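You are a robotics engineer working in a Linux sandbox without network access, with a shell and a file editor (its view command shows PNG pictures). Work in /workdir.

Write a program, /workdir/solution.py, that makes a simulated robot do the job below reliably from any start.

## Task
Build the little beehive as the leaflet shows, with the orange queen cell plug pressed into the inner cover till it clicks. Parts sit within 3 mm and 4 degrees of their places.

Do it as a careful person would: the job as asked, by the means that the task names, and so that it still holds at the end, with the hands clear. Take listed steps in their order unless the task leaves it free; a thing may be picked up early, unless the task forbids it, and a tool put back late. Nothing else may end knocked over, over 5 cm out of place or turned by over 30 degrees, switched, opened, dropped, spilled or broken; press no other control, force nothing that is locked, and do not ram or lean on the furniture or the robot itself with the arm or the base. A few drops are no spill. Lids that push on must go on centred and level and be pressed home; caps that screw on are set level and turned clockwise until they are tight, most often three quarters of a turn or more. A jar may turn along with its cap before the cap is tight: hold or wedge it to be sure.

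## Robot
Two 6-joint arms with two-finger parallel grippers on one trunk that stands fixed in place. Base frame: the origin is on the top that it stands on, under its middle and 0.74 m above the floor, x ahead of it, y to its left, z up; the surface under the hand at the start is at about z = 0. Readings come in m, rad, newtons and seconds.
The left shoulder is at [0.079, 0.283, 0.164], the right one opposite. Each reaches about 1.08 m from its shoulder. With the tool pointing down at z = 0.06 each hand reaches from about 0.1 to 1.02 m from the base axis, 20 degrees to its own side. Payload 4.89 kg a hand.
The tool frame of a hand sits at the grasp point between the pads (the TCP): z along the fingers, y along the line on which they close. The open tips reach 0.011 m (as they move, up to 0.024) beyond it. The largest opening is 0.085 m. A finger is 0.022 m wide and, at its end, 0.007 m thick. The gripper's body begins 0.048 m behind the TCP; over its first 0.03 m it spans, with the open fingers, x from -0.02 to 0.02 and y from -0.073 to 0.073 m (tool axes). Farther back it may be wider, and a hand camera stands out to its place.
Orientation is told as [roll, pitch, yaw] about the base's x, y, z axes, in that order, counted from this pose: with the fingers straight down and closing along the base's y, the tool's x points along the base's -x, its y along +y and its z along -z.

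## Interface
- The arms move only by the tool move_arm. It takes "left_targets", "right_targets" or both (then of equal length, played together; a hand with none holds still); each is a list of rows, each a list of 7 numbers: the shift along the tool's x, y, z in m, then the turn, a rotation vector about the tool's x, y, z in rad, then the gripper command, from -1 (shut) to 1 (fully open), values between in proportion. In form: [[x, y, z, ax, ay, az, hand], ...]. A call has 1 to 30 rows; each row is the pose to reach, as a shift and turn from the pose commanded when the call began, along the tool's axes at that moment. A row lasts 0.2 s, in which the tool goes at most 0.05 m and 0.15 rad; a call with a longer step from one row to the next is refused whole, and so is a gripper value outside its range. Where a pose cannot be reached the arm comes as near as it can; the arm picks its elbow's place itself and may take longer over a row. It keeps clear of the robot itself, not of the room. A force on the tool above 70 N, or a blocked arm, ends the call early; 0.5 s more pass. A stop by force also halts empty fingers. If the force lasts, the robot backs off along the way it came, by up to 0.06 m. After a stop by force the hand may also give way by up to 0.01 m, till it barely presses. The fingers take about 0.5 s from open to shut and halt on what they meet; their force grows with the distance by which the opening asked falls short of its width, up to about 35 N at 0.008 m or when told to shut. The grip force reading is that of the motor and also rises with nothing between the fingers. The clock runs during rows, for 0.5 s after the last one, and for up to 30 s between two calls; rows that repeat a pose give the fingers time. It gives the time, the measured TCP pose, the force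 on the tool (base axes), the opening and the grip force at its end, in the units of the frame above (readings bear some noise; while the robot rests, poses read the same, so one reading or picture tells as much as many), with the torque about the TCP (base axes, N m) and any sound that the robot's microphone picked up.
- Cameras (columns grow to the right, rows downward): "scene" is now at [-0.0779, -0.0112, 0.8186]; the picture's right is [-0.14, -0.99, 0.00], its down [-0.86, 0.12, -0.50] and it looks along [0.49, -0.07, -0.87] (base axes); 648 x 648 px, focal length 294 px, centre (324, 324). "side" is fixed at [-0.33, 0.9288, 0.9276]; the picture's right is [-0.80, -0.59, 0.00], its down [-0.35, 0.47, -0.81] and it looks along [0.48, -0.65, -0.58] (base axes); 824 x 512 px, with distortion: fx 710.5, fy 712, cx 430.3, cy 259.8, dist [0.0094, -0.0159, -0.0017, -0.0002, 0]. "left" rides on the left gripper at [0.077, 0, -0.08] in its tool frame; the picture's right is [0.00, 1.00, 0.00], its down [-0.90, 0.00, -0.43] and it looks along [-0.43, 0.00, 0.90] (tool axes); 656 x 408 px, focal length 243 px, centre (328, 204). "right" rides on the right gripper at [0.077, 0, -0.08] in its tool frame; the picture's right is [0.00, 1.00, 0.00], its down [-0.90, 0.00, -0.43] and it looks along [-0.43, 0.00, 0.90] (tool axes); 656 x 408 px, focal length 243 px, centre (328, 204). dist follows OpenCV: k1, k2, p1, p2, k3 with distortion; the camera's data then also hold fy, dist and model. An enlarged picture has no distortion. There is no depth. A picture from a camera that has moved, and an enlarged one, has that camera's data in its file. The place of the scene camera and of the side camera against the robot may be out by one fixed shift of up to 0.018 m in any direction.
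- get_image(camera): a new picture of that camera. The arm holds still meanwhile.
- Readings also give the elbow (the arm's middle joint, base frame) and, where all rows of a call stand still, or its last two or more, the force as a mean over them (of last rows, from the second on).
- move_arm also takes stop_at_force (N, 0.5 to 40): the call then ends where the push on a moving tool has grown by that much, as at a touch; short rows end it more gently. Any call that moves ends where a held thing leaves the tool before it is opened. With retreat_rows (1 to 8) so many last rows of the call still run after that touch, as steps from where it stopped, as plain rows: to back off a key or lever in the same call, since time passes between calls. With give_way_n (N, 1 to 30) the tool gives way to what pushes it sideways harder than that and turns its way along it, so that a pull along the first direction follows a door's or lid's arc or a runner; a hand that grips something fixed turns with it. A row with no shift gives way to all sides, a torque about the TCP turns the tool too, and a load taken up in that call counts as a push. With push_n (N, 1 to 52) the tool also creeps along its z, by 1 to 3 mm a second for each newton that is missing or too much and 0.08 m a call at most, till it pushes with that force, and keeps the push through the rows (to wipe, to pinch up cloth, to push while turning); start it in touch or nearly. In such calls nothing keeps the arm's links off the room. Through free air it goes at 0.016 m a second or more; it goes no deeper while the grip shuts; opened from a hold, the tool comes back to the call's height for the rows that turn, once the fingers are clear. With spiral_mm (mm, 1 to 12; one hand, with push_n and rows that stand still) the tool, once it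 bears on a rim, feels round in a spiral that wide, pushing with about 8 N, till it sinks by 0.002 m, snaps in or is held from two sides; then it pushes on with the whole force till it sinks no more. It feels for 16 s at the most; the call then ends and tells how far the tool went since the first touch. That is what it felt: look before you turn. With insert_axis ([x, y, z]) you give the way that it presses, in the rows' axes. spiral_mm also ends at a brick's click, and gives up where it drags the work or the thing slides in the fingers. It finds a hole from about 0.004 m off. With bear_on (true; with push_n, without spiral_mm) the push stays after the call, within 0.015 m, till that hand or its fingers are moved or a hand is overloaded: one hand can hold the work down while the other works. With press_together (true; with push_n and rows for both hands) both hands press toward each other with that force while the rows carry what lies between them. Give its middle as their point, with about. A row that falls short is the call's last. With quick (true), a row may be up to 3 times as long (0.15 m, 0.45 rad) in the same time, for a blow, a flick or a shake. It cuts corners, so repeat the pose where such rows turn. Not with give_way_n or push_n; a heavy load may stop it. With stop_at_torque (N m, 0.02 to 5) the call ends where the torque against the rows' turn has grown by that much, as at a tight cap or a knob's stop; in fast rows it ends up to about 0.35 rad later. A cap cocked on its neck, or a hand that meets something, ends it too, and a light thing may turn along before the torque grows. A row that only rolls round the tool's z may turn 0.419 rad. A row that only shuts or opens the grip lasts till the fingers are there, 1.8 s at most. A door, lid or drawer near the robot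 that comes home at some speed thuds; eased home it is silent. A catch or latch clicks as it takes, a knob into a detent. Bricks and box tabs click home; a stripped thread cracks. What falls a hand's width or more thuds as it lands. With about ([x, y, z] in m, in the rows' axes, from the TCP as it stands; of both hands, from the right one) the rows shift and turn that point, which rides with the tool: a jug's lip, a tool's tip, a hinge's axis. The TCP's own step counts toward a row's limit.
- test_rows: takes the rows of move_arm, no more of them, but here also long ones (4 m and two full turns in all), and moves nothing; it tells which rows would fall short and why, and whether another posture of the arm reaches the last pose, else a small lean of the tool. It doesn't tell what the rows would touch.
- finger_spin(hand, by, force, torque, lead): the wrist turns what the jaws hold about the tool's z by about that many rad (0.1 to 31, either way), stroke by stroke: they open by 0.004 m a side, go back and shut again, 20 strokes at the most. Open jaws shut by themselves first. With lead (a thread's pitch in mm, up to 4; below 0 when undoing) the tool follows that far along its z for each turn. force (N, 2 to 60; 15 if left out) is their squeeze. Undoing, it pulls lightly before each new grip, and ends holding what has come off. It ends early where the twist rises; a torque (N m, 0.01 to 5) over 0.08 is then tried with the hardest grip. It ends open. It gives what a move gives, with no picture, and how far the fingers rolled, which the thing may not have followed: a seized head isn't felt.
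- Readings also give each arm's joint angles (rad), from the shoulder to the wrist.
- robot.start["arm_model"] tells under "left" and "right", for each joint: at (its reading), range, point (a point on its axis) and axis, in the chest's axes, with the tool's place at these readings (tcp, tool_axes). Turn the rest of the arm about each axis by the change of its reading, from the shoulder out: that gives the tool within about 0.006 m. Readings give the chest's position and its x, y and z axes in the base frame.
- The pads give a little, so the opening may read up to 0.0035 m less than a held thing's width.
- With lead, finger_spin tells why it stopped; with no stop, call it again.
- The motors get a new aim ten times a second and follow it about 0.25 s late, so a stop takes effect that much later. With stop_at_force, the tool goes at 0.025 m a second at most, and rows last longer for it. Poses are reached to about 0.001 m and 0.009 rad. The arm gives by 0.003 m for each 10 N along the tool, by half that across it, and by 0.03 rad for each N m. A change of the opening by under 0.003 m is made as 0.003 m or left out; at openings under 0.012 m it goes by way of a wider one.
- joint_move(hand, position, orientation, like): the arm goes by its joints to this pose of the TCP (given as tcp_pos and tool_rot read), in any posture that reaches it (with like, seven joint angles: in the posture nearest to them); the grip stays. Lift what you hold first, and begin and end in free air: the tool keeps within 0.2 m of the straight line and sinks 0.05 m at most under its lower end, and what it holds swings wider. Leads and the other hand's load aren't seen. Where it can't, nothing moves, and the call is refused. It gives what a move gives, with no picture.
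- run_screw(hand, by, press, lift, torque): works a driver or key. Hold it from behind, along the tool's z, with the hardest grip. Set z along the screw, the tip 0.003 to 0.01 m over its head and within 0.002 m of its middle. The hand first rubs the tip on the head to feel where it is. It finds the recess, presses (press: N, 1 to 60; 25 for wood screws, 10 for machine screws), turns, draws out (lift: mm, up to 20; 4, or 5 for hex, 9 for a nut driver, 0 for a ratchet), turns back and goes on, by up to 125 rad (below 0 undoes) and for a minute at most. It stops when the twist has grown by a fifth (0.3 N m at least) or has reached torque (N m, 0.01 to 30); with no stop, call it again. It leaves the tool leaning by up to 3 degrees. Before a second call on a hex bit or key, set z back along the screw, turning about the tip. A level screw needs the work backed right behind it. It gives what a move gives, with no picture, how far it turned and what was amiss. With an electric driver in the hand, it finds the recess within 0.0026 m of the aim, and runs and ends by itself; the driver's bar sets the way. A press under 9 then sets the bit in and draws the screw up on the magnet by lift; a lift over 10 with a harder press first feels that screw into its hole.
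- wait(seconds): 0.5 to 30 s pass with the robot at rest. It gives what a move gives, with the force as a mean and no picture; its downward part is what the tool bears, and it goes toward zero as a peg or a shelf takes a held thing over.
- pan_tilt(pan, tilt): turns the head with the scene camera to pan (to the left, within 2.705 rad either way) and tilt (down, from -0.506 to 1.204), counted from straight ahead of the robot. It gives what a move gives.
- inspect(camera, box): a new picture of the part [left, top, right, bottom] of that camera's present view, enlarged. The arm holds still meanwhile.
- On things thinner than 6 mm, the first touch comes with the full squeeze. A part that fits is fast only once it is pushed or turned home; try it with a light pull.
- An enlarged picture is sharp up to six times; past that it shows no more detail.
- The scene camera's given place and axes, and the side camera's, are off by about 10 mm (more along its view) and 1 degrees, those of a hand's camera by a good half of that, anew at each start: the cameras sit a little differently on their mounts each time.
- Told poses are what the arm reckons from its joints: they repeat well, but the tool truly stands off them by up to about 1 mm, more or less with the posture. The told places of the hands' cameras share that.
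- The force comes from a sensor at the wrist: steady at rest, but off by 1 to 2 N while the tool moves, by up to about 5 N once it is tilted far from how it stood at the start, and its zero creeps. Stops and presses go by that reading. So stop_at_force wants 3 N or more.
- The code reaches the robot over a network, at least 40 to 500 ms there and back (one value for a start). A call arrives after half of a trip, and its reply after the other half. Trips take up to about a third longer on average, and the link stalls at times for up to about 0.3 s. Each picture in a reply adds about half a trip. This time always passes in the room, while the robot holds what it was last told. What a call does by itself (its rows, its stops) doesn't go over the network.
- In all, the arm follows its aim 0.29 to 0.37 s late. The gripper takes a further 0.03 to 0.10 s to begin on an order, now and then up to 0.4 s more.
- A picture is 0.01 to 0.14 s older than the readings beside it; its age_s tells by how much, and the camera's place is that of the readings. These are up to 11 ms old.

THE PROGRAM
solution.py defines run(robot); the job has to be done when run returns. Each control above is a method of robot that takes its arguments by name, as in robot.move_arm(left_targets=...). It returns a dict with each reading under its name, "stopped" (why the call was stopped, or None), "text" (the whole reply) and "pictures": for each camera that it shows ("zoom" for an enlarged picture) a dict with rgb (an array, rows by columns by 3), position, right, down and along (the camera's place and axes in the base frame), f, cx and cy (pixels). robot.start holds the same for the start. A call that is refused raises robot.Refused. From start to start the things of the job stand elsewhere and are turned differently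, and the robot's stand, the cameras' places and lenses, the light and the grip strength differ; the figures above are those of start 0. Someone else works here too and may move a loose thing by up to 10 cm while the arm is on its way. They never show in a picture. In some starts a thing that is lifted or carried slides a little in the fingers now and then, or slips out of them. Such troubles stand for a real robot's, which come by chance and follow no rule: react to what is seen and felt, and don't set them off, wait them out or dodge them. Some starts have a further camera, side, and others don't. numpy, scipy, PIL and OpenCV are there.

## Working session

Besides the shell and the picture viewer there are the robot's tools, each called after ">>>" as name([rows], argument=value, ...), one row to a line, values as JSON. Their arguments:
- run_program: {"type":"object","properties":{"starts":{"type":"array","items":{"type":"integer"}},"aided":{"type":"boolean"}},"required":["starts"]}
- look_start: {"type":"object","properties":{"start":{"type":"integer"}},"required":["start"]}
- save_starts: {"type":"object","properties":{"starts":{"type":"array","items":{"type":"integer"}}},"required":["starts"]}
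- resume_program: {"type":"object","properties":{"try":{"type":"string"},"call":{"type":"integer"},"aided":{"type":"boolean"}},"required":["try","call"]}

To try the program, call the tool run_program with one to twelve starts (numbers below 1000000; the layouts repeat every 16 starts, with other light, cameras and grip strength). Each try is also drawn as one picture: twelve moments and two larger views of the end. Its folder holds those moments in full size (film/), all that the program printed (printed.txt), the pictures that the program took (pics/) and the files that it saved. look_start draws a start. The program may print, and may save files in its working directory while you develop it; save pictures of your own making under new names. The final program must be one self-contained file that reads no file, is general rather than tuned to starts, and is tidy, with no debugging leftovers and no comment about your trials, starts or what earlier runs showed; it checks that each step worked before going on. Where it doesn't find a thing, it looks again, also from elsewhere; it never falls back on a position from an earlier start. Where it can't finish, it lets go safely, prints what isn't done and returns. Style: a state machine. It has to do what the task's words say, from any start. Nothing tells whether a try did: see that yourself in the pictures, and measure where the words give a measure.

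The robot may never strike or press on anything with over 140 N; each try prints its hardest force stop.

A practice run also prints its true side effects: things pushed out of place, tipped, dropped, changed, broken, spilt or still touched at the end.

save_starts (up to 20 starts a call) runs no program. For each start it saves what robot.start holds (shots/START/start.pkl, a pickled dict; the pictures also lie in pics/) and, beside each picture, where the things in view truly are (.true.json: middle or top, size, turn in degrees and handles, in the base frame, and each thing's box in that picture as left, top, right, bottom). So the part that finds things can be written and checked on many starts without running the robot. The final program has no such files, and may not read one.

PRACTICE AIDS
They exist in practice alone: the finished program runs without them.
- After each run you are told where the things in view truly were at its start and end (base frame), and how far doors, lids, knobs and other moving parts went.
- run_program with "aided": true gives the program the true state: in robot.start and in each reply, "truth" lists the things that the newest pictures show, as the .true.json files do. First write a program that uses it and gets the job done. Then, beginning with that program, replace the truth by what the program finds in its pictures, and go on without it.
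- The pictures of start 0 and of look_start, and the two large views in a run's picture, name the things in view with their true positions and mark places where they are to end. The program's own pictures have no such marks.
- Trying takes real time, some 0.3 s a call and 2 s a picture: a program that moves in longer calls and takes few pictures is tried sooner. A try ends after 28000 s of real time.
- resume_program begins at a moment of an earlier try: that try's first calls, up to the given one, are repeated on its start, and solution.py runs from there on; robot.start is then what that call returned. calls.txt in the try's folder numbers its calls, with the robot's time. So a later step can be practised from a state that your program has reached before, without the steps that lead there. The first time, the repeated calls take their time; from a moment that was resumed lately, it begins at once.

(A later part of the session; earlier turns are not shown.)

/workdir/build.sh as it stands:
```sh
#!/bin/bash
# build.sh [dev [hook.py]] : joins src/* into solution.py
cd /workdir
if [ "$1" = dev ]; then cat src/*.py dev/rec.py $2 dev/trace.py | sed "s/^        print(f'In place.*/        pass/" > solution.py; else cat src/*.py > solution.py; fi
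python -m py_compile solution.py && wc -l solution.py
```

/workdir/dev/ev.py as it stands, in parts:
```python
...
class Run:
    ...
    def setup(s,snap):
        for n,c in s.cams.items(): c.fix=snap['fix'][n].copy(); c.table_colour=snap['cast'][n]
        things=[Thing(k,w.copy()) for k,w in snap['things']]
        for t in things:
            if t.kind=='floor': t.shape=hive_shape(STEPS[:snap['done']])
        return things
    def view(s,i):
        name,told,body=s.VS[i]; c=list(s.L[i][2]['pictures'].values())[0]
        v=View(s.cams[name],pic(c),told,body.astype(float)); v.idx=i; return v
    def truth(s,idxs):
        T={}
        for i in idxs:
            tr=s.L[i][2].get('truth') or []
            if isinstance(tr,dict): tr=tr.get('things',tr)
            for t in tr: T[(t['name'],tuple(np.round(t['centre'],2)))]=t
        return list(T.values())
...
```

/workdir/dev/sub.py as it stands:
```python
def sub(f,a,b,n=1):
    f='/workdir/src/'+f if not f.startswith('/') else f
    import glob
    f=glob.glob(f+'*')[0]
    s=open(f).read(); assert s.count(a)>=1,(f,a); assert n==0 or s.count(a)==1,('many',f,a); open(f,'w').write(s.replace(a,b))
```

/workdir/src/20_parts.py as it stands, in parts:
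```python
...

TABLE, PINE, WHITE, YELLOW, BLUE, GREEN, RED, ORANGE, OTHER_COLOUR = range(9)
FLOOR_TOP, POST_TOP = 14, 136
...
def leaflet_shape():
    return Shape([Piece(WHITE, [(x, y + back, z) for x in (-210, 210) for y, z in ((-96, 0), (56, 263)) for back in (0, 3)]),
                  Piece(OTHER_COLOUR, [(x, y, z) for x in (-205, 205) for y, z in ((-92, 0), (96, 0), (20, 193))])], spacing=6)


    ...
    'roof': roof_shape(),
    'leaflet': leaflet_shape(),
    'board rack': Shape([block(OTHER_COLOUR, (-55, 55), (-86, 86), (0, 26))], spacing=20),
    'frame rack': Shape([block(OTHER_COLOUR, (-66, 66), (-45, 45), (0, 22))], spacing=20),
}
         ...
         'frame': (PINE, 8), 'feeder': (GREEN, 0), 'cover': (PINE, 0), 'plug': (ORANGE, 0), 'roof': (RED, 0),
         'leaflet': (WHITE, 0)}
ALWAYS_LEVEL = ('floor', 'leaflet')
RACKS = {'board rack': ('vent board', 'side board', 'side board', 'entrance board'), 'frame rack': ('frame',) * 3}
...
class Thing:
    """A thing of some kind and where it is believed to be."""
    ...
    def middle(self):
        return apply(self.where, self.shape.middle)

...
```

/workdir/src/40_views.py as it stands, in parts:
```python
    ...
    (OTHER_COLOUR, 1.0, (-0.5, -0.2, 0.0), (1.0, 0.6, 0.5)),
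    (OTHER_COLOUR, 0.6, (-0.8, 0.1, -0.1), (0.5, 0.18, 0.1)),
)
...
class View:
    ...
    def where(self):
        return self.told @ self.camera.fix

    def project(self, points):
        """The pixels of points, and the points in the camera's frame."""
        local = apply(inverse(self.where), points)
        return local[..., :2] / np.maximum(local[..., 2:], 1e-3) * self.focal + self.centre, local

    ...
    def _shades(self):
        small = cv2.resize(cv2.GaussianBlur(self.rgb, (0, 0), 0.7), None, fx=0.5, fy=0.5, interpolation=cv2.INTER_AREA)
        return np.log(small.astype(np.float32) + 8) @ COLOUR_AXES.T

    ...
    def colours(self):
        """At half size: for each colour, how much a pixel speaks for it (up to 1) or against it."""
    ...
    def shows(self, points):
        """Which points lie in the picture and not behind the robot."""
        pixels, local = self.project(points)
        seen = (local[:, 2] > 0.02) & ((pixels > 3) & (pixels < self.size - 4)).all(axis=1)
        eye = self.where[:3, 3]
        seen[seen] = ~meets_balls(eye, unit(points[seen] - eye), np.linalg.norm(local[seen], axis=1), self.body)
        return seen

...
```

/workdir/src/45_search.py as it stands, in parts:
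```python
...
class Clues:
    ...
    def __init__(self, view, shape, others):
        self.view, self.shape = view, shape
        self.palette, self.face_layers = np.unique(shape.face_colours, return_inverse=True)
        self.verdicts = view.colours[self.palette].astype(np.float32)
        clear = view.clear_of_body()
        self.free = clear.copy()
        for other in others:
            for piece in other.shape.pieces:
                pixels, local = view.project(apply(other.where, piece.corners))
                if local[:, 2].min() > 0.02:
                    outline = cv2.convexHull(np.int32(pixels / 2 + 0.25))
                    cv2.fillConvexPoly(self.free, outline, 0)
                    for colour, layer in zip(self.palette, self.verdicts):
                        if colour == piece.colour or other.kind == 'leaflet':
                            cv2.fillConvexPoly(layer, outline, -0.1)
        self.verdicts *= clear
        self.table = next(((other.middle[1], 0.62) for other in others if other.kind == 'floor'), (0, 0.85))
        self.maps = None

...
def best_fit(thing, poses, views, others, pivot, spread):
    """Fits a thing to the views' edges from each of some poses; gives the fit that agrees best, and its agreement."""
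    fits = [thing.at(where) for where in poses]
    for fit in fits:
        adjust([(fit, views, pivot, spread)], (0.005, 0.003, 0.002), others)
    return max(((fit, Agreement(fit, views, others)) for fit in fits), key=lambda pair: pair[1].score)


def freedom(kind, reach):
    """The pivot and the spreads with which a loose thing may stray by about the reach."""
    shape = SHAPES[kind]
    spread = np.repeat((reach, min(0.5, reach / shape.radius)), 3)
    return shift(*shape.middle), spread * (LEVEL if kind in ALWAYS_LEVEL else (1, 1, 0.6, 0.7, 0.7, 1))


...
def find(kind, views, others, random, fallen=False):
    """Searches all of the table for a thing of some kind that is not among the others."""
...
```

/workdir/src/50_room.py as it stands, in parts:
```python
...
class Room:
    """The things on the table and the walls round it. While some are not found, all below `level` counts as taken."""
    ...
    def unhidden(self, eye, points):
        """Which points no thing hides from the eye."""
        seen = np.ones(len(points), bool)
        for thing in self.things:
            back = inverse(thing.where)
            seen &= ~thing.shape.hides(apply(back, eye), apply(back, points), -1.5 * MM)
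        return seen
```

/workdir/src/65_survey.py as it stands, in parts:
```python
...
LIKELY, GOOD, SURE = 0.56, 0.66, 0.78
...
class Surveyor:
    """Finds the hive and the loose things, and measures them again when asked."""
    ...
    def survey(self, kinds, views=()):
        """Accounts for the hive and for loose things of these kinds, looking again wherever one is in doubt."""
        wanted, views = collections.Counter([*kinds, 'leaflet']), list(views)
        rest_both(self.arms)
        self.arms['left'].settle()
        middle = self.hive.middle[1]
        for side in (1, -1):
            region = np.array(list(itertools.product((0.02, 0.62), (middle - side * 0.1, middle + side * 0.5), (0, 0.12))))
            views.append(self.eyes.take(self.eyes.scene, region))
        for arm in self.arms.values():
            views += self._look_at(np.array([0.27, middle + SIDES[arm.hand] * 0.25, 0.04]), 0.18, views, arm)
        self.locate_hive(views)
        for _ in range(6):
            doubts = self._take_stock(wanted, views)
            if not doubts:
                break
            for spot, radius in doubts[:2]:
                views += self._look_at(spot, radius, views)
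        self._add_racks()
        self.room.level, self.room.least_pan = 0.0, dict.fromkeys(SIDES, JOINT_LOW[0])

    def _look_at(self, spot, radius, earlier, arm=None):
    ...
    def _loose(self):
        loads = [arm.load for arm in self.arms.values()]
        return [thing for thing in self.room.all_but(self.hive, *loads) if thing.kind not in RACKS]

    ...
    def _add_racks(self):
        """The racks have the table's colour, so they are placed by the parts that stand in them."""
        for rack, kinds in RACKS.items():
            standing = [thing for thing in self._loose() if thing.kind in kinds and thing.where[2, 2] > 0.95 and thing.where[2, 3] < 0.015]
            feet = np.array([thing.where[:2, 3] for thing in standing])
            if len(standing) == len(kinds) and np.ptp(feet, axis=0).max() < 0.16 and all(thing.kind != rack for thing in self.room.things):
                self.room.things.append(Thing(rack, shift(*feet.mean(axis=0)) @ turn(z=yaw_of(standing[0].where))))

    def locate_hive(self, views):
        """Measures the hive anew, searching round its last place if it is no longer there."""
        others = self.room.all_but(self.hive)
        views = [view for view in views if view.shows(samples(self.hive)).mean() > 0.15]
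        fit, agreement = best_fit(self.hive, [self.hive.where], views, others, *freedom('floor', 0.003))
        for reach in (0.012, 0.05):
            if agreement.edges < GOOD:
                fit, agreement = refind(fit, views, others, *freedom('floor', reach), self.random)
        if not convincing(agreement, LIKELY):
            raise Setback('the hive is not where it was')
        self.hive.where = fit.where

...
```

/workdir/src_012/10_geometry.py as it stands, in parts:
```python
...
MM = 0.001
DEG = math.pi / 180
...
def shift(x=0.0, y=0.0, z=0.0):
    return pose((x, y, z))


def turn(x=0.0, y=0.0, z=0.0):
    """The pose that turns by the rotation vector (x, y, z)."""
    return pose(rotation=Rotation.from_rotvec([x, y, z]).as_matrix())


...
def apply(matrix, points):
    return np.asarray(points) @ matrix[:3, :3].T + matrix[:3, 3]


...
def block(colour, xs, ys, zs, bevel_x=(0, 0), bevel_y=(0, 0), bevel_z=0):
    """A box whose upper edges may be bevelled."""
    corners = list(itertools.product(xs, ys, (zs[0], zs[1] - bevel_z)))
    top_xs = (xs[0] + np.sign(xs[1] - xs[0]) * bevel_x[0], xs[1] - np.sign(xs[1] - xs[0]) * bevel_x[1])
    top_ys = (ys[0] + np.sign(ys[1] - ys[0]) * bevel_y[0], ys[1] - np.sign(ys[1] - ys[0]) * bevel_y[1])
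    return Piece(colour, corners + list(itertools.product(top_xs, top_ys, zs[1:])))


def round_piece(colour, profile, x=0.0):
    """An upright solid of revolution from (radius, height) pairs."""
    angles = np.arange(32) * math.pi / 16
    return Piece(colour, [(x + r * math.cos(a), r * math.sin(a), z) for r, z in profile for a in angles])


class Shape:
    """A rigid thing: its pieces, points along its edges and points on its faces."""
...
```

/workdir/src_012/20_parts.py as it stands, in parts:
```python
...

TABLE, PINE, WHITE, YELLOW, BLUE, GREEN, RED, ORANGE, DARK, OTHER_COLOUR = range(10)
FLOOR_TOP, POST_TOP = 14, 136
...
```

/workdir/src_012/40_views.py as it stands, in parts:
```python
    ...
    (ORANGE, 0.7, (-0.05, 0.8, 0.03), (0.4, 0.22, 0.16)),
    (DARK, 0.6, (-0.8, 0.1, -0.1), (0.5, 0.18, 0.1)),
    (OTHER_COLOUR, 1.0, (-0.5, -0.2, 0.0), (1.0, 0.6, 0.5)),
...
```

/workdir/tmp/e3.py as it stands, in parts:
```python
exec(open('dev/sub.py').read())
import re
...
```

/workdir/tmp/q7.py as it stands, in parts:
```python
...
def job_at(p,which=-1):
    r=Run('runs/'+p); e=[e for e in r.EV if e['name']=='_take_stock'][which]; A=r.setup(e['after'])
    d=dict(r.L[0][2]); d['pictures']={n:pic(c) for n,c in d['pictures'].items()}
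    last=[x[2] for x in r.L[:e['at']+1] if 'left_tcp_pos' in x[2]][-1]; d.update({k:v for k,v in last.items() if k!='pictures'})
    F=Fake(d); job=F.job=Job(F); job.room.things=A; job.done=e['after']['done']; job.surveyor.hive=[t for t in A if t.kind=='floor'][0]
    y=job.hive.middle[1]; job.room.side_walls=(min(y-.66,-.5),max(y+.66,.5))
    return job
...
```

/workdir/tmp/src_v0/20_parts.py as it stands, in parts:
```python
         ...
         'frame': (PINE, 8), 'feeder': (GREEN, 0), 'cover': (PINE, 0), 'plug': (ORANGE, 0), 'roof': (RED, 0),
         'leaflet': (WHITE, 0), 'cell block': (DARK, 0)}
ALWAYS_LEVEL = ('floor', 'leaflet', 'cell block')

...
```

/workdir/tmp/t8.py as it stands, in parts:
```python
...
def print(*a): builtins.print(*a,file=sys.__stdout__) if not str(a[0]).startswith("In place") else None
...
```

```bash
cd /workdir; cat > tmp/q10.py <<'EOF'
exec(open('/workdir/dev/ev.py').read().split("if __name__")[0])
for p in sorted(glob.glob('runs/018_*'))+sorted(glob.glob('runs/014_*')):
    r=Run(p); e=[e for e in r.EV if e['name']=='_take_stock'][0]; A=r.setup(e['after'])
    T=[t for t in r.truth(e['views']) if t['name']=='cell block']
    if not T: print(p,'none'); continue
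    t=T[0]; m=np.array(t['centre']); R=Room(); R.things=A
    hive=[a for a in A if a.kind=='floor'][0]
    W=shift(*m[:2])@turn(z=t['yaw']*DEG)
    pts=apply(W,np.array([(x,y,34) for x in(-14,14) for y in(-14,0,14)])*MM)
    S=[];C=[]
    for i in e['views']:
        v=r.view(i); ok=v.shows(pts)&R.unhidden(v.where[:3,3],pts)
        if ok.all():
            px=(v.project(pts)[0]/2+.25).astype(int); S.append(np.median((v._shades()-v.camera.table_colour)[px[:,1],px[:,0]],axis=0)); C.append(v.colours[:,px[:,1],px[:,0]].astype(float).mean(axis=1))
    print(p[5:],m,m[:2]-hive.middle[:2],len(S),np.median(S,axis=0),np.std(S,axis=0),np.mean(C,axis=0)[:3])
EOF
OMP_NUM_THREADS=1 python tmp/q10.py
```

```text
018_start164 [ 0.23 -0.03  0.02] [-0.18 -0.04] 10 [0.28 0.   0.06] [0.05 0.02 0.01] [ 0.06  0.18 -0.4 ]
018_start165 [ 0.23 -0.03  0.02] [-0.17 -0.05] 12 [ 0.3  -0.06  0.03] [0.08 0.04 0.01] [ 0.24 -0.42 -0.54]
018_start166 [ 0.23 -0.13  0.02] [-0.22 -0.04] 10 [ 0.37 -0.01  0.03] [0.08 0.02 0.01] [ 0.21 -0.3  -0.53]
018_start167 [ 0.23 -0.13  0.02] [-0.21  0.  ] 8 [ 0.28 -0.01  0.04] [0.06 0.02 0.01] [ 0.22 -0.33 -0.56]
018_start168 [ 0.23 -0.18  0.02] [-0.2  -0.05] 8 [ 0.28 -0.01  0.05] [0.11 0.03 0.01] [ 0.12 -0.02 -0.46]
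018_start169 [ 0.23 -0.03  0.02] [-0.19  0.01] 11 [0.21 0.02 0.06] [0.07 0.03 0.01] [ 0.09  0.07 -0.45]
018_start170 [ 0.23 -0.13  0.02] [-0.18  0.  ] 11 [ 0.29 -0.05  0.04] [0.07 0.05 0.02] [ 0.08  0.08 -0.39]
018_start171 [ 0.23 -0.23  0.02] [-0.2  -0.03] 10 [ 0.29 -0.01  0.05] [0.08 0.04 0.01] [ 0.19 -0.25 -0.52]
018_start172 [ 0.18 -0.18  0.02] [-0.2  -0.05] 11 [0.32 0.02 0.07] [0.05 0.03 0.01] [ 0.01  0.32 -0.36]
018_start173 [ 0.18 -0.03  0.02] [-0.24 -0.05] 9 [ 0.31 -0.    0.05] [0.12 0.03 0.01] [ 0.08  0.06 -0.41]
018_start174 [ 0.23 -0.03  0.02] [-0.22 -0.03] 9 [0.13 0.02 0.05] [0.04 0.09 0.02] [ 0.12 -0.2  -0.3 ]
018_start175 [ 0.23 -0.13  0.02] [-0.23 -0.02] 9 [ 0.29 -0.01  0.04] [0.05 0.03 0.01] [ 0.14 -0.12 -0.48]
014_start128 [ 0.23 -0.03  0.02] [-0.18 -0.04] 12 [0.27 0.01 0.05] [0.05 0.02 0.01] [ 0.18 -0.18 -0.53]
014_start129 [0.23 0.17 0.02] [-0.19 -0.02] 9 [0.25 0.02 0.06] [0.06 0.03 0.01] [ 0.07  0.15 -0.42]
014_start130 [ 0.23 -0.03  0.02] [-0.16 -0.04] 9 [ 0.28 -0.04  0.03] [0.07 0.03 0.01] [ 0.29 -0.55 -0.64]
014_start131 [ 0.23 -0.03  0.02] [-0.2  -0.02] 10 [0.21 0.01 0.04] [0.08 0.03 0.01] [ 0.25 -0.42 -0.61]
014_start132 [ 0.23 -0.03  0.02] [-0.18 -0.04] 8 [ 0.13 -0.01  0.05] [0.14 0.05 0.02] [ 0.24 -0.37 -0.57]
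014_start133 [ 0.23 -0.03  0.02] [-0.18 -0.05] 12 [ 0.38 -0.01  0.04] [0.06 0.04 0.02] [ 0.13 -0.1  -0.45]
014_start134 [ 0.23 -0.13  0.02] [-0.22 -0.04] 9 [ 0.38 -0.04  0.04] [0.05 0.03 0.01] [ 0.1   0.   -0.41]
014_start135 [ 0.23 -0.13  0.02] [-0.21  0.  ] 9 [ 0.32 -0.01  0.05] [0.09 0.01 0.01] [ 0.11  0.   -0.45]
014_start136 [ 0.23 -0.18  0.02] [-0.2  -0.05] 8 [ 0.37 -0.07  0.05] [0.1  0.05 0.01] [ 0.04  0.11 -0.28]
014_start137 [ 0.23 -0.03  0.02] [-0.19  0.  ] 11 [0.38 0.01 0.06] [0.06 0.02 0.01] [ 0.04  0.22 -0.38]
014_start138 [ 0.23 -0.13  0.02] [-0.18  0.  ] 8 [0.29 0.   0.03] [0.09 0.02 0.01] [ 0.22 -0.34 -0.57]
014_start139 [ 0.23 -0.23  0.02] [-0.2  -0.03] 10 [ 0.33 -0.05  0.05] [0.13 0.14 0.29] [-0.02 -0.07 -0.33]
```

```bash
cd /workdir; cp -r src backup/src_021; cat dev/sub.py; cat > tmp/e1.py <<'EOF'
exec(open('dev/sub.py').read())
sub('20','TABLE, PINE, WHITE, YELLOW, BLUE, GREEN, RED, ORANGE, OTHER_COLOUR = range(9)','TABLE, PINE, WHITE, YELLOW, BLUE, GREEN, RED, ORANGE, DARK, OTHER_COLOUR = range(10)')
sub('20',"""    'leaflet': leaflet_shape(),
""","""    'leaflet': leaflet_shape(),
    'cell block': Shape([block(OTHER_COLOUR, (-22, 22), (-22, 22), (0, 34)), round_piece(DARK, ((6.5, 34), (6.5, 34.25)))], spacing=1.5),
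""")
sub('20',"""         'leaflet': (WHITE, 0)}
ALWAYS_LEVEL = ('floor', 'leaflet')""","""         'leaflet': (WHITE, 0), 'cell block': (DARK, 0)}
ALWAYS_LEVEL = ('floor', 'leaflet', 'cell block')""")
sub('40',"(OTHER_COLOUR, 0.6, (-0.8, 0.1, -0.1), (0.5, 0.18, 0.1))","(DARK, 0.6, (-0.8, 0.1, -0.1), (0.5, 0.18, 0.1))")
EOF
python tmp/e1.py; cat > tmp/q11.py <<'EOF'
exec(open('/workdir/dev/ev.py').read().split("if __name__")[0])
ims=[]
for p in sorted(glob.glob('runs/018_*'))+sorted(glob.glob('runs/014_*')):
    r=Run(p); e=[e for e in r.EV if e['name']=='_take_stock'][0]; A=r.setup(e['after'])
    T=[t for t in r.truth(e['views']) if t['name']=='cell block']
    t=T[0]; m=np.array(t['centre']); V=[r.view(i) for i in e['views']]
    t0=time.process_time(); b,ag=find('cell block',V,A,np.random.default_rng(0)); t1=time.process_time()
    tr=Thing('cell block',shift(*m[:2])@turn(z=t['yaw']*DEG)); tr,ag2=best_fit(tr,[tr.where],V,A,*freedom('cell block',.004))
    print(p[5:],'cpu %.1f'%(t1-t0),(b.middle-m)/MM,'e%.2f c%.2f s%.2f'%(ag.edges,ag.colours,ag.shown),'| true',(tr.middle-m)/MM,'e%.2f c%.2f s%.2f'%(ag2.edges,ag2.colours,ag2.shown),flush=True)
EOF
OMP_NUM_THREADS=1 python tmp/q11.py
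```

```text
def sub(f,a,b,n=1):
    f='/workdir/src/'+f if not f.startswith('/') else f
    import glob
    f=glob.glob(f+'*')[0]
    s=open(f).read(); assert s.count(a)>=1,(f,a); assert n==0 or s.count(a)==1,('many',f,a); open(f,'w').write(s.replace(a,b))
018_start164 cpu 2.0 [-0.14 -0.69  0.11] e0.91 c-0.23 s6.90 | true [-0.07 -0.63  0.12] e0.89 c-0.23 s21.13
018_start165 cpu 1.8 [-0.53  0.23  0.12] e0.89 c-0.14 s8.54 | true [-0.39  0.37  0.12] e0.87 c-0.17 s24.04
018_start166 cpu 1.9 [ 0.13 -0.68  0.14] e0.88 c-0.32 s6.89 | true [-0.01 -0.4   0.13] e0.87 c-0.26 s20.11
018_start167 cpu 2.0 [ 0.07 -0.15  0.13] e0.91 c-0.12 s6.17 | true [ 0.13 -0.14  0.12] e0.87 c-0.14 s17.19
018_start168 cpu 2.1 [-0.2   0.15  0.12] e0.89 c-0.28 s6.05 | true [-0.07 -0.    0.12] e0.88 c-0.19 s17.64
018_start169 cpu 2.0 [0.09 0.13 0.12] e0.84 c-0.15 s6.63 | true [-0.03 -0.08  0.12] e0.83 c-0.16 s21.85
018_start170 cpu 2.0 [-0.37 -0.38  0.13] e0.86 c0.03 s8.14 | true [-0.26 -0.19  0.13] e0.86 c0.02 s22.10
018_start171 cpu 2.1 [-0.34  0.64  0.12] e0.88 c-0.18 s5.96 | true [0.1  0.23 0.12] e0.82 c-0.23 s20.57
018_start172 cpu 2.1 [-0.09  0.43  0.13] e0.87 c-0.13 s7.82 | true [0.14 0.31 0.12] e0.86 c-0.07 s21.15
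018_start173 cpu 1.9 [ 78.64 255.25   0.13] e0.54 c0.35 s6.15 | true [-0.48  0.12  0.12] e0.88 c-0.08 s19.27
018_start174 cpu 2.2 [0.15 0.03 0.12] e0.91 c0.08 s6.58 | true [-0.03 -0.07  0.12] e0.86 c-0.08 s19.99
018_start175 cpu 2.1 [0.16 0.26 0.14] e0.87 c-0.04 s5.86 | true [0.13 0.03 0.12] e0.85 c-0.12 s18.56
014_start128 cpu 2.0 [0.03 0.17 0.13] e0.89 c0.08 s9.25 | true [0.01 0.11 0.12] e0.87 c0.04 s22.45
014_start129 cpu 2.1 [ 0.42 -0.45  0.12] e0.85 c-0.11 s6.85 | true [ 0.35 -0.66  0.12] e0.80 c-0.17 s20.34
014_start130 cpu 1.9 [ 0.59 -0.03  0.12] e0.88 c-0.25 s7.61 | true [ 0.42 -0.01  0.12] e0.89 c-0.21 s20.88
014_start131 cpu 2.1 [ 0.56 -0.1   0.12] e0.87 c0.21 s8.15 | true [ 0.57 -0.23  0.12] e0.84 c-0.09 s20.34
014_start132 cpu 2.0 [-62.99 232.01   0.13] e0.51 c0.50 s5.36 | true [-0.13 -0.12  0.12] e0.89 c-0.16 s18.14
014_start133 cpu 1.8 [1.09 0.01 0.14] e0.88 c-0.11 s8.69 | true [ 0.52 -0.07  0.12] e0.85 c-0.08 s24.44
014_start134 cpu 2.0 [ 0.13 -0.54  0.12] e0.79 c-0.16 s4.90 | true [ 0.27 -0.28  0.13] e0.83 c-0.17 s19.62
014_start135 cpu 1.9 [ 0.21 -0.31  0.08] e0.78 c-0.21 s5.78 | true [-0.08 -0.21  0.13] e0.82 c-0.28 s17.45
014_start136 cpu 1.8 [0.29 0.26 0.12] e0.92 c-0.01 s4.46 | true [0.1  0.13 0.12] e0.87 c-0.23 s18.28
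014_start137 cpu 2.2 [-0.84  0.02  0.14] e0.93 c-0.20 s6.71 | true [-0.87 -0.03  0.13] e0.89 c-0.24 s19.93
014_start138 cpu 2.1 [-1.15  0.77  0.12] e0.79 c-0.14 s6.51 | true [-0.9   0.45  0.13] e0.79 c-0.15 s20.72
014_start139 cpu 2.0 [-0.46 -0.24  0.12] e0.85 c-0.21 s6.82 | true [-0.19 -0.15  0.12] e0.83 c-0.21 s20.69
```

```bash
cd /workdir; cat > tmp/e2.py <<'EOF'
exec(open('dev/sub.py').read())
sub('65',"""        self._add_racks()
""","""        self._add_racks()
        self._add_cell_block(views)
""")
sub('65',"if thing.kind not in RACKS]","if thing.kind not in (*RACKS, 'cell block')]")
sub('65',"""    def locate_hive(self, views):""","""    def _add_cell_block(self, views):
        \"\"\"The block is of no use in the job, but it may be in a hand's way.\"\"\"
        for _ in range(4):
            if all(thing.kind != 'cell block' for thing in self.room.things):
                thing, agreement = find('cell block', views, self.room.things, self.random)
                self.room.things += [thing] if thing and agreement.edges > GOOD else []

    def locate_hive(self, views):""")
EOF
python tmp/e2.py; cat > tmp/q11.py <<'EOF'
exec(open('/workdir/dev/ev.py').read().split("if __name__")[0])
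ims=[]
for p in ['runs/018_start173','runs/014_start132']+sorted(glob.glob('runs/015_*')):
    r=Run(p); e=[e for e in r.EV if e['name']=='_take_stock'][0]; A=r.setup(e['after'])
    T=[t for t in r.truth(e['views']) if t['name']=='cell block']
    t=T[0]; m=np.array(t['centre']); V=[r.view(i) for i in e['views']]; R=np.random.default_rng(0)
    print(p[5:],[(round(np.linalg.norm(b.middle-m)/MM),round(ag.edges,2)) for b,ag in [find('cell block',V,A,R) for _ in range(4)]],flush=True)
EOF
OMP_NUM_THREADS=1 python tmp/q11.py
```

```text
018_start173 [(267, np.float64(0.54)), (266, np.float64(0.55)), (266, np.float64(0.55)), (0, np.float64(0.86))]
014_start132 [(240, np.float64(0.51)), (0, np.float64(0.84)), (0, np.float64(0.84)), (0, np.float64(0.84))]
015_start140 [(1, np.float64(0.93)), (1, np.float64(0.92)), (1, np.float64(0.93)), (1, np.float64(0.93))]
015_start141 [(266, np.float64(0.49)), (266, np.float64(0.53)), (266, np.float64(0.53)), (0, np.float64(0.84))]
015_start142 [(0, np.float64(0.87)), (0, np.float64(0.87)), (0, np.float64(0.87)), (1, np.float64(0.87))]
015_start143 [(0, np.float64(0.85)), (0, np.float64(0.85)), (0, np.float64(0.85)), (0, np.float64(0.85))]
015_start144 [(0, np.float64(0.87)), (0, np.float64(0.87)), (0, np.float64(0.87)), (0, np.float64(0.87))]
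015_start145 [(1, np.float64(0.79)), (1, np.float64(0.79)), (1, np.float64(0.79)), (262, np.float64(0.55))]
015_start146 [(0, np.float64(0.86)), (0, np.float64(0.86)), (0, np.float64(0.86)), (0, np.float64(0.86))]
015_start147 [(637, np.float64(0.37)), (636, np.float64(0.38)), (0, np.float64(0.9)), (0, np.float64(0.9))]
015_start148 [(1, np.float64(0.83)), (1, np.float64(0.83)), (1, np.float64(0.83)), (1, np.float64(0.83))]
015_start149 [(0, np.float64(0.86)), (0, np.float64(0.86)), (0, np.float64(0.86)), (0, np.float64(0.86))]
015_start150 [(1, np.float64(0.84)), (1, np.float64(0.84)), (733, np.float64(0.36)), (1, np.float64(0.84))]
015_start151 [(1, np.float64(0.92)), (1, np.float64(0.92)), (1, np.float64(0.92)), (1, np.float64(0.92))]
```

```bash
cd /workdir; cat > tmp/e3.py <<'EOF'
exec(open('dev/sub.py').read())
sub('45',"if colour == piece.colour or other.kind == 'leaflet':","if colour in (piece.colour, DARK) or other.kind == 'leaflet':")
EOF
python tmp/e3.py; cat > tmp/q11.py <<'EOF'
exec(open('/workdir/dev/ev.py').read().split("if __name__")[0])
ims=[]
for p in ['runs/018_start173','runs/014_start132']+sorted(glob.glob('runs/015_*')):
    r=Run(p); e=[e for e in r.EV if e['name']=='_take_stock'][0]; A=r.setup(e['after'])
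    T=[t for t in r.truth(e['views']) if t['name']=='cell block']
    t=T[0]; m=np.array(t['centre']); V=[r.view(i) for i in e['views']]; R=np.random.default_rng(0)
    room=Room(); room.things=A; S=Surveyor(None,{},room,R); S.hive=[a for a in A if a.kind=='floor'][0]; S._add_racks()
    print(p[5:],len(A),[(round(np.linalg.norm(b.middle-m)/MM),float(round(ag.edges,2))) for b,ag in [find('cell block',V,A,R) for _ in range(4)]],flush=True)
EOF
OMP_NUM_THREADS=1 python tmp/q11.py
```

```text
018_start173 15 [(0, 0.88), (0, 0.88), (0, 0.88), (0, 0.88)]
014_start132 15 [(1, 0.83), (1, 0.83), (1, 0.83), (1, 0.83)]
015_start140 15 [(1, 0.92), (1, 0.92), (1, 0.92), (1, 0.92)]
015_start141 14 [(0, 0.84), (0, 0.84), (0, 0.84), (0, 0.84)]
015_start142 14 [(0, 0.87), (0, 0.87), (0, 0.87), (0, 0.87)]
015_start143 15 [(0, 0.85), (0, 0.85), (0, 0.85), (0, 0.85)]
015_start144 15 [(0, 0.88), (0, 0.88), (0, 0.88), (0, 0.88)]
015_start145 15 [(0, 0.78), (0, 0.78), (0, 0.78), (0, 0.78)]
015_start146 15 [(0, 0.86), (0, 0.86), (0, 0.86), (0, 0.86)]
015_start147 15 [(636, 0.39), (0, 0.93), (0, 0.93), (636, 0.39)]
015_start148 14 [(1, 0.81), (1, 0.81), (1, 0.81), (1, 0.81)]
015_start149 15 [(0, 0.9), (0, 0.9), (0, 0.9), (0, 0.9)]
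015_start150 15 [(0, 0.87), (0, 0.87), (0, 0.87), (0, 0.87)]
015_start151 15 [(1, 0.92), (1, 0.92), (1, 0.92), (1, 0.92)]
```

```bash
cd /workdir; python - <<'EOF'
exec(open('dev/sub.py').read())
sub('65',"        for _ in range(4):\n            if all(thing.kind != 'cell block'","        for _ in range(3):\n            if all(thing.kind != 'cell block'")
sub('/workdir/dev/resume.py',"    S.append(","""    if all(k!='cell block' for k,w in e['after']['things']):
        e0=[e for e in r.EV if e['name']=='_take_stock'][0]; t=[t for t in r.truth(e0['views']) if t['name']=='cell block'][0]
        e['after']['things'].append(('cell block',shift(*t['centre'][:2])@turn(z=t['yaw']*DEG)))
    S.append(""")
sub('/workdir/tmp/q7.py',"    d=dict(r.L[0][2])","""    if all(t.kind!='cell block' for t in A):
        e0=[e for e in r.EV if e['name']=='_take_stock'][0]; t=[t for t in r.truth(e0['views']) if t['name']=='cell block'][0]
        A.append(Thing('cell block',shift(*t['centre'][:2])@turn(z=t['yaw']*DEG)))
    d=dict(r.L[0][2])""")
EOF
OMP_NUM_THREADS=1 python tmp/q7.py 018_start167 018_start168 018_start169 018_start173 018_start174 018_start175 015_start147 015_start146 015_start149 015_start141
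OMP_NUM_THREADS=1 python dev/resume.py 018_start167 018_start168 018_start169 018_start173 018_start174 018_start175 015_start147 015_start146 015_start149 015_start141; ./build.sh dev tmp/hook_resume.py
```

```text
018_start167 side board [ 0.4  -0.12  0.02] 64 3 cpu 0.3 1.0 (np.float64(13.4), 'right', np.float64(6.4), 45, np.float64(3.6), array([ 0.65, -0.27, -0.71]))
018_start168 side board [ 0.23 -0.13  0.02] 278 26 cpu 0.1 0.2 (np.float64(6.0), 'right', np.float64(5.2), 45, np.float64(0.6), array([-0.76, -0.06, -0.65]))
018_start169 side board [ 0.25 -0.04  0.04] 483 112 cpu 0.2 0.3 (np.float64(4.6), 'right', np.float64(4.0), 30, np.float64(0.2), array([ 0.15, -0.82, -0.55]))
018_start173 side board [0.28 0.22 0.05] 210 24 cpu 0.1 2.4 (np.float64(9.9), 'left', np.float64(6.0), 30, np.float64(0.6), array([-0.16,  0.74, -0.66]))
018_start174 side board [ 0.27 -0.07  0.03] 237 45 cpu 0.1 1.0 (np.float64(6.1), 'left', np.float64(4.5), 45, np.float64(0.7), array([ 0.66,  0.38, -0.65]))
018_start175 side board [ 0.51 -0.07  0.02] 158 34 cpu 0.2 1.6 (np.float64(7.4), 'right', np.float64(6.5), 45, np.float64(0.5), array([-0.39, -0.69, -0.61]))
015_start147 vent board [0.4  0.17 0.02] 141 8 cpu 0.2 1.1 (np.float64(7.6), 'left', np.float64(6.7), 45, np.float64(0.5), array([ 0.21,  0.67, -0.72]))
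015_start146 feeder [ 0.4  -0.16  0.02] 21 2 cpu 0.2 0.2 (np.float64(15.1), 'right', np.float64(7.6), 45, np.float64(5.9), array([-0.51,  0.6 , -0.61]))
015_start149 plug [0.07 0.03 0.01] 12 0 cpu 0.0 0.1 None
015_start141 frame [ 0.43 -0.02  0.06] 16 6 cpu 0.4 1.7 (np.float64(9.0), 'left', np.float64(2.3), 0, np.float64(1.0), array([-0.38,  0.17, -0.91]))
018_start167 160 done 2
018_start168 287 done 2
018_start169 140 done 2
018_start173 172 done 1
018_start174 136 done 1
018_start175 179 done 1
015_start147 142 done 0
015_start146 468 done 7
015_start149 402 done 9
015_start141 457 done 5
2243 solution.py
```

>>> resume_program(try="018_start167", call=160, aided=true)

```text
start 167: the program ran to its end; ended at 503 s after 146 calls; force stops 0; side effects: none; picture: runs/022_start167/film.png
truly, at the start (base frame, m): hive floor middle [0.438, -0.132, 0.068], turned -92.0 degrees; blue side board middle [0.193, 0.097, 0.069], turned -91.0 degrees; blue side board middle [0.237, 0.096, 0.069], turned -91.0 degrees; yellow entrance board middle [0.281, 0.095, 0.069], turned -91.0 degrees; white vent board middle [0.325, 0.094, 0.069], turned -91.0 degrees; wax frame middle [0.308, -0.312, 0.058], turned -117.0 degrees; wax frame middle [0.287, -0.353, 0.058], turned -117.0 degrees; wax frame middle [0.267, -0.394, 0.058], turned -117.0 degrees; fondant feeder middle [0.178, -0.535, 0.05], turned -18.0 degrees; inner cover middle [0.468, 0.191, 0.014], turned -91.0 degrees; hive roof middle [0.491, -0.468, 0.034], turned 87.0 degrees; queen cell plug middle [0.229, -0.209, 0.008], turned 157.0 degrees; hand brush middle [0.74, -0.52, 0.039], turned -82.0 degrees; beehive leaflet middle [0.693, 0.216, 0.133], turned -92.0 degrees; board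 rack middle [0.259, 0.095, 0.013], turned -91.0 degrees; frame rack middle [0.287, -0.353, 0.011], turned -117.0 degrees
truly, at the end (base frame, m): hive floor middle [0.453, -0.134, 0.068], turned -90.0 degrees; blue side board middle [0.467, -0.231, 0.075], turned 0.0 degrees; blue side board middle [0.469, -0.038, 0.075], turned 0.0 degrees; yellow entrance board middle [0.281, 0.095, 0.069], turned -91.0 degrees; white vent board middle [0.535, -0.135, 0.075], turned -90.0 degrees; wax frame middle [0.308, -0.312, 0.058], turned -117.0 degrees; wax frame middle [0.287, -0.353, 0.058], turned -117.0 degrees; wax frame middle [0.267, -0.394, 0.058], turned -117.0 degrees; fondant feeder middle [0.178, -0.535, 0.05], turned -18.0 degrees; inner cover middle [0.468, 0.191, 0.014], turned -91.0 degrees; hive roof middle [0.491, -0.468, 0.034], turned 87.0 degrees; queen cell plug middle [0.229, -0.209, 0.008], turned 157.0 degrees; frame rack middle [0.287, -0.353, 0.011], turned -117.0 degrees; cell block middle [0.226, -0.13, 0.017], turned -90.0 degrees; hand brush middle [0.74, -0.52, 0.039], turned -82.0 degrees; board rack middle [0.259, 0.095, 0.013], turned -91.0 degrees
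Setback: the fingers met something on their way to the right blue side board
Setback: the fingers met something on their way to the right blue side board
Setback: the fingers did not close on the right blue side board
calls 142 cpu 32
```

>>> resume_program(try="018_start169", call=140, aided=true)

```text
start 169: the program ran to its end; ended at 355 s after 42 calls; force stops 0; side effects: none; picture: runs/023_start169/film.png
truly, at the start (base frame, m): hive floor middle [0.414, -0.035, 0.068], turned -178.0 degrees; blue side board middle [0.178, 0.187, 0.069], turned -58.0 degrees; blue side board middle [0.216, 0.21, 0.069], turned -58.0 degrees; yellow entrance board middle [0.253, 0.233, 0.069], turned -58.0 degrees; white vent board middle [0.29, 0.256, 0.069], turned -58.0 degrees; wax frame middle [0.208, -0.145, 0.019], turned 87.0 degrees; wax frame middle [0.205, -0.17, 0.04], turned 87.0 degrees; wax frame middle [0.256, -0.245, 0.041], turned -81.0 degrees; fondant feeder middle [0.253, -0.416, 0.05], turned 106.0 degrees; inner cover middle [0.475, 0.313, 0.014], turned -98.0 degrees; hive roof middle [0.548, -0.346, 0.034], turned -64.0 degrees; queen cell plug middle [0.136, 0.018, 0.008], turned -174.0 degrees; beehive leaflet middle [0.687, 0.3, 0.133], turned -90.0 degrees; board rack middle [0.234, 0.221, 0.013], turned -58.0 degrees; hand brush middle [0.74, -0.42, 0.039], turned -82.0 degrees
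truly, at the end (base frame, m): hive floor middle [0.414, -0.035, 0.068], turned -178.0 degrees; blue side board middle [0.317, -0.053, 0.075], turned 92.0 degrees; blue side board middle [0.511, -0.048, 0.075], turned -89.0 degrees; yellow entrance board middle [0.253, 0.233, 0.069], turned -58.0 degrees; white vent board middle [0.416, -0.117, 0.075], turned 2.0 degrees; wax frame middle [0.208, -0.145, 0.019], turned 87.0 degrees; wax frame middle [0.205, -0.17, 0.04], turned 87.0 degrees; wax frame middle [0.256, -0.244, 0.041], turned -81.0 degrees; fondant feeder middle [0.253, -0.416, 0.05], turned 106.0 degrees; inner cover middle [0.475, 0.313, 0.014], turned -98.0 degrees; hive roof middle [0.548, -0.346, 0.034], turned -64.0 degrees; queen cell plug middle [0.136, 0.018, 0.008], turned -174.0 degrees; cell block middle [0.225, -0.031, 0.017], turned -90.0 degrees; frame rack middle [0.203, -0.233, 0.011], turned -93.0 degrees; board rack middle [0.234, 0.221, 0.013], turned -58.0 degrees; beehive leaflet middle [0.687, 0.3, 0.133], turned -90.0 degrees
calls 38 cpu 10
```

>>> resume_program(try="018_start173", call=172, aided=true)

```text
start 173: the program ran to its end; ended at 685 s after 202 calls; force stops 0; side effects: hive side was dropped, not set down; hive side was dropped, not set down; picture: runs/024_start173/film.png
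truly, at the start (base frame, m): hive floor middle [0.42, 0.015, 0.068], turned -101.0 degrees; blue side board middle [0.138, 0.259, 0.069], turned -77.0 degrees; blue side board middle [0.18, 0.269, 0.069], turned -77.0 degrees; yellow entrance board middle [0.221, 0.279, 0.069], turned -77.0 degrees; white vent board middle [0.259, 0.287, 0.069], turned -77.0 degrees; wax frame middle [0.201, -0.131, 0.058], turned -83.0 degrees; wax frame middle [0.206, -0.177, 0.058], turned -83.0 degrees; wax frame middle [0.212, -0.223, 0.058], turned -83.0 degrees; fondant feeder middle [0.247, -0.437, 0.05], turned -166.0 degrees; inner cover middle [0.438, 0.288, 0.014], turned -81.0 degrees; hive roof middle [0.438, -0.272, 0.034], turned -78.0 degrees; hand brush middle [0.69, -0.42, 0.039], turned -82.0 degrees; beehive leaflet middle [0.656, 0.279, 0.133], turned -90.0 degrees; board rack middle [0.194, 0.272, 0.013], turned -77.0 degrees
truly, at the end (base frame, m): hive floor middle [0.339, -0.285, 0.117], turned 80.0 degrees; blue side board middle [0.305, -0.376, 0.101], turned 166.0 degrees; blue side board middle [0.265, -0.292, 0.09], turned -168.0 degrees; yellow entrance board middle [0.192, 0.253, 0.069], turned -82.0 degrees; white vent board middle [0.262, -0.268, 0.092], turned 80.0 degrees; wax frame middle [0.196, -0.085, 0.034], turned -83.0 degrees; wax frame middle [0.194, -0.138, 0.035], turned -84.0 degrees; wax frame middle [0.229, -0.184, 0.042], turned -51.0 degrees; fondant feeder middle [0.236, -0.44, 0.052], turned -165.0 degrees; inner cover middle [0.437, 0.288, 0.014], turned -80.0 degrees; hive roof middle [0.438, -0.273, 0.034], turned -78.0 degrees; queen cell plug middle [0.148, -0.3, 0.008], turned -149.0 degrees
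Setback: the fingers did not close on the right blue side board
Setback: the hive is not where it was
Setback: the hive is not where it was
Setback: the hive is not where it was
Setback: the hive is not where it was
Setback: the hive is not where it was
Setback: the hive is not where it was
Setback: the hive is not where it was
Not done: right blue side board, yellow entrance board, first wax frame, second wax frame, third wax frame, fondant feeder, inner cover, queen cell plug, roof
calls 198 cpu 44
```

>>> resume_program(try="018_start174", call=136, aided=true)

```text
start 174: the program ran to its end; ended at 377 s after 66 calls; force stops 0; side effects: none; picture: runs/025_start174/film.png
truly, at the start (base frame, m): hive floor middle [0.45, -0.002, 0.068], turned -162.0 degrees; blue side board middle [0.122, 0.156, 0.069], turned -110.0 degrees; blue side board middle [0.164, 0.141, 0.069], turned -110.0 degrees; yellow entrance board middle [0.205, 0.126, 0.069], turned -110.0 degrees; white vent board middle [0.246, 0.111, 0.069], turned -110.0 degrees; wax frame middle [0.323, -0.201, 0.058], turned -106.0 degrees; wax frame middle [0.31, -0.245, 0.058], turned -106.0 degrees; wax frame middle [0.298, -0.289, 0.058], turned -106.0 degrees; fondant feeder middle [0.279, -0.493, 0.05], turned -12.0 degrees; inner cover middle [0.479, 0.279, 0.014], turned -86.0 degrees; hive roof middle [0.549, -0.323, 0.034], turned -109.0 degrees; queen cell plug middle [0.149, -0.2, 0.008], turned -173.0 degrees; beehive leaflet middle [0.721, 0.271, 0.133], turned -91.0 degrees; frame rack middle [0.31, -0.245, 0.011], turned -106.0 degrees
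truly, at the end (base frame, m): hive floor middle [0.45, -0.002, 0.068], turned -162.0 degrees; blue side board middle [0.546, 0.014, 0.075], turned -72.0 degrees; blue side board middle [0.362, -0.045, 0.075], turned 108.0 degrees; yellow entrance board middle [0.198, 0.129, 0.069], turned -110.0 degrees; white vent board middle [0.475, -0.08, 0.075], turned 18.0 degrees; wax frame middle [0.323, -0.201, 0.058], turned -106.0 degrees; wax frame middle [0.31, -0.245, 0.058], turned -106.0 degrees; wax frame middle [0.298, -0.289, 0.058], turned -106.0 degrees; fondant feeder middle [0.279, -0.493, 0.05], turned -12.0 degrees; inner cover middle [0.479, 0.279, 0.014], turned -86.0 degrees; hive roof middle [0.549, -0.323, 0.034], turned -109.0 degrees; queen cell plug middle [0.149, -0.2, 0.008], turned -173.0 degrees; cell block middle [0.224, -0.031, 0.017], turned -90.0 degrees; frame rack middle [0.31, -0.245, 0.011], turned -106.0 degrees; board rack middle [0.185, 0.133, 0.013], turned -110.0 degrees
calls 62 cpu 37
```

>>> resume_program(try="018_start175", call=179, aided=true)

```text
start 175: the program ran to its end; ended at 450 s after 80 calls; force stops 0; side effects: hive side was dropped, not set down; picture: runs/026_start175/film.png
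truly, at the start (base frame, m): hive floor middle [0.457, -0.106, 0.068], turned 104.0 degrees; blue side board middle [0.187, 0.16, 0.069], turned -74.0 degrees; blue side board middle [0.229, 0.173, 0.069], turned -74.0 degrees; yellow entrance board middle [0.272, 0.185, 0.069], turned -74.0 degrees; white vent board middle [0.314, 0.198, 0.069], turned -74.0 degrees; wax frame middle [0.305, -0.314, 0.058], turned -98.0 degrees; wax frame middle [0.298, -0.36, 0.058], turned -98.0 degrees; wax frame middle [0.292, -0.405, 0.058], turned -98.0 degrees; fondant feeder middle [0.204, -0.57, 0.05], turned 61.0 degrees; inner cover middle [0.485, 0.247, 0.014], turned 96.0 degrees; hive roof middle [0.533, -0.494, 0.034], turned -176.0 degrees; queen cell plug middle [0.119, -0.201, 0.008], turned -101.0 degrees; beehive leaflet middle [0.725, 0.162, 0.133], turned -90.0 degrees; frame rack middle [0.298, -0.36, 0.011], turned -98.0 degrees; board rack middle [0.25, 0.179, 0.013], turned -74.0 degrees; cell block middle [0.226, -0.13, 0.017], turned -90.0 degrees
truly, at the end (base frame, m): hive floor middle [0.457, -0.106, 0.068], turned 104.0 degrees; blue side board middle [0.419, -0.015, 0.075], turned 14.0 degrees; blue side board middle [0.465, -0.203, 0.075], turned -166.0 degrees; yellow entrance board middle [0.271, 0.185, 0.069], turned -74.0 degrees; white vent board middle [0.376, -0.126, 0.075], turned -76.0 degrees; wax frame middle [0.305, -0.314, 0.058], turned -98.0 degrees; wax frame middle [0.298, -0.36, 0.058], turned -98.0 degrees; wax frame middle [0.292, -0.405, 0.058], turned -98.0 degrees; fondant feeder middle [0.204, -0.57, 0.05], turned 61.0 degrees; inner cover middle [0.485, 0.247, 0.014], turned 96.0 degrees; hive roof middle [0.533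, -0.494, 0.034], turned -176.0 degrees; queen cell plug middle [0.119, -0.201, 0.008], turned -101.0 degrees; cell block middle [0.226, -0.13, 0.017], turned -90.0 degrees; board rack middle [0.25, 0.179, 0.013], turned -73.0 degrees; beehive leaflet middle [0.725, 0.162, 0.133], turned -90.0 degrees; frame rack middle [0.298, -0.36, 0.011], turned -98.0 degrees
calls 76 cpu 15
```

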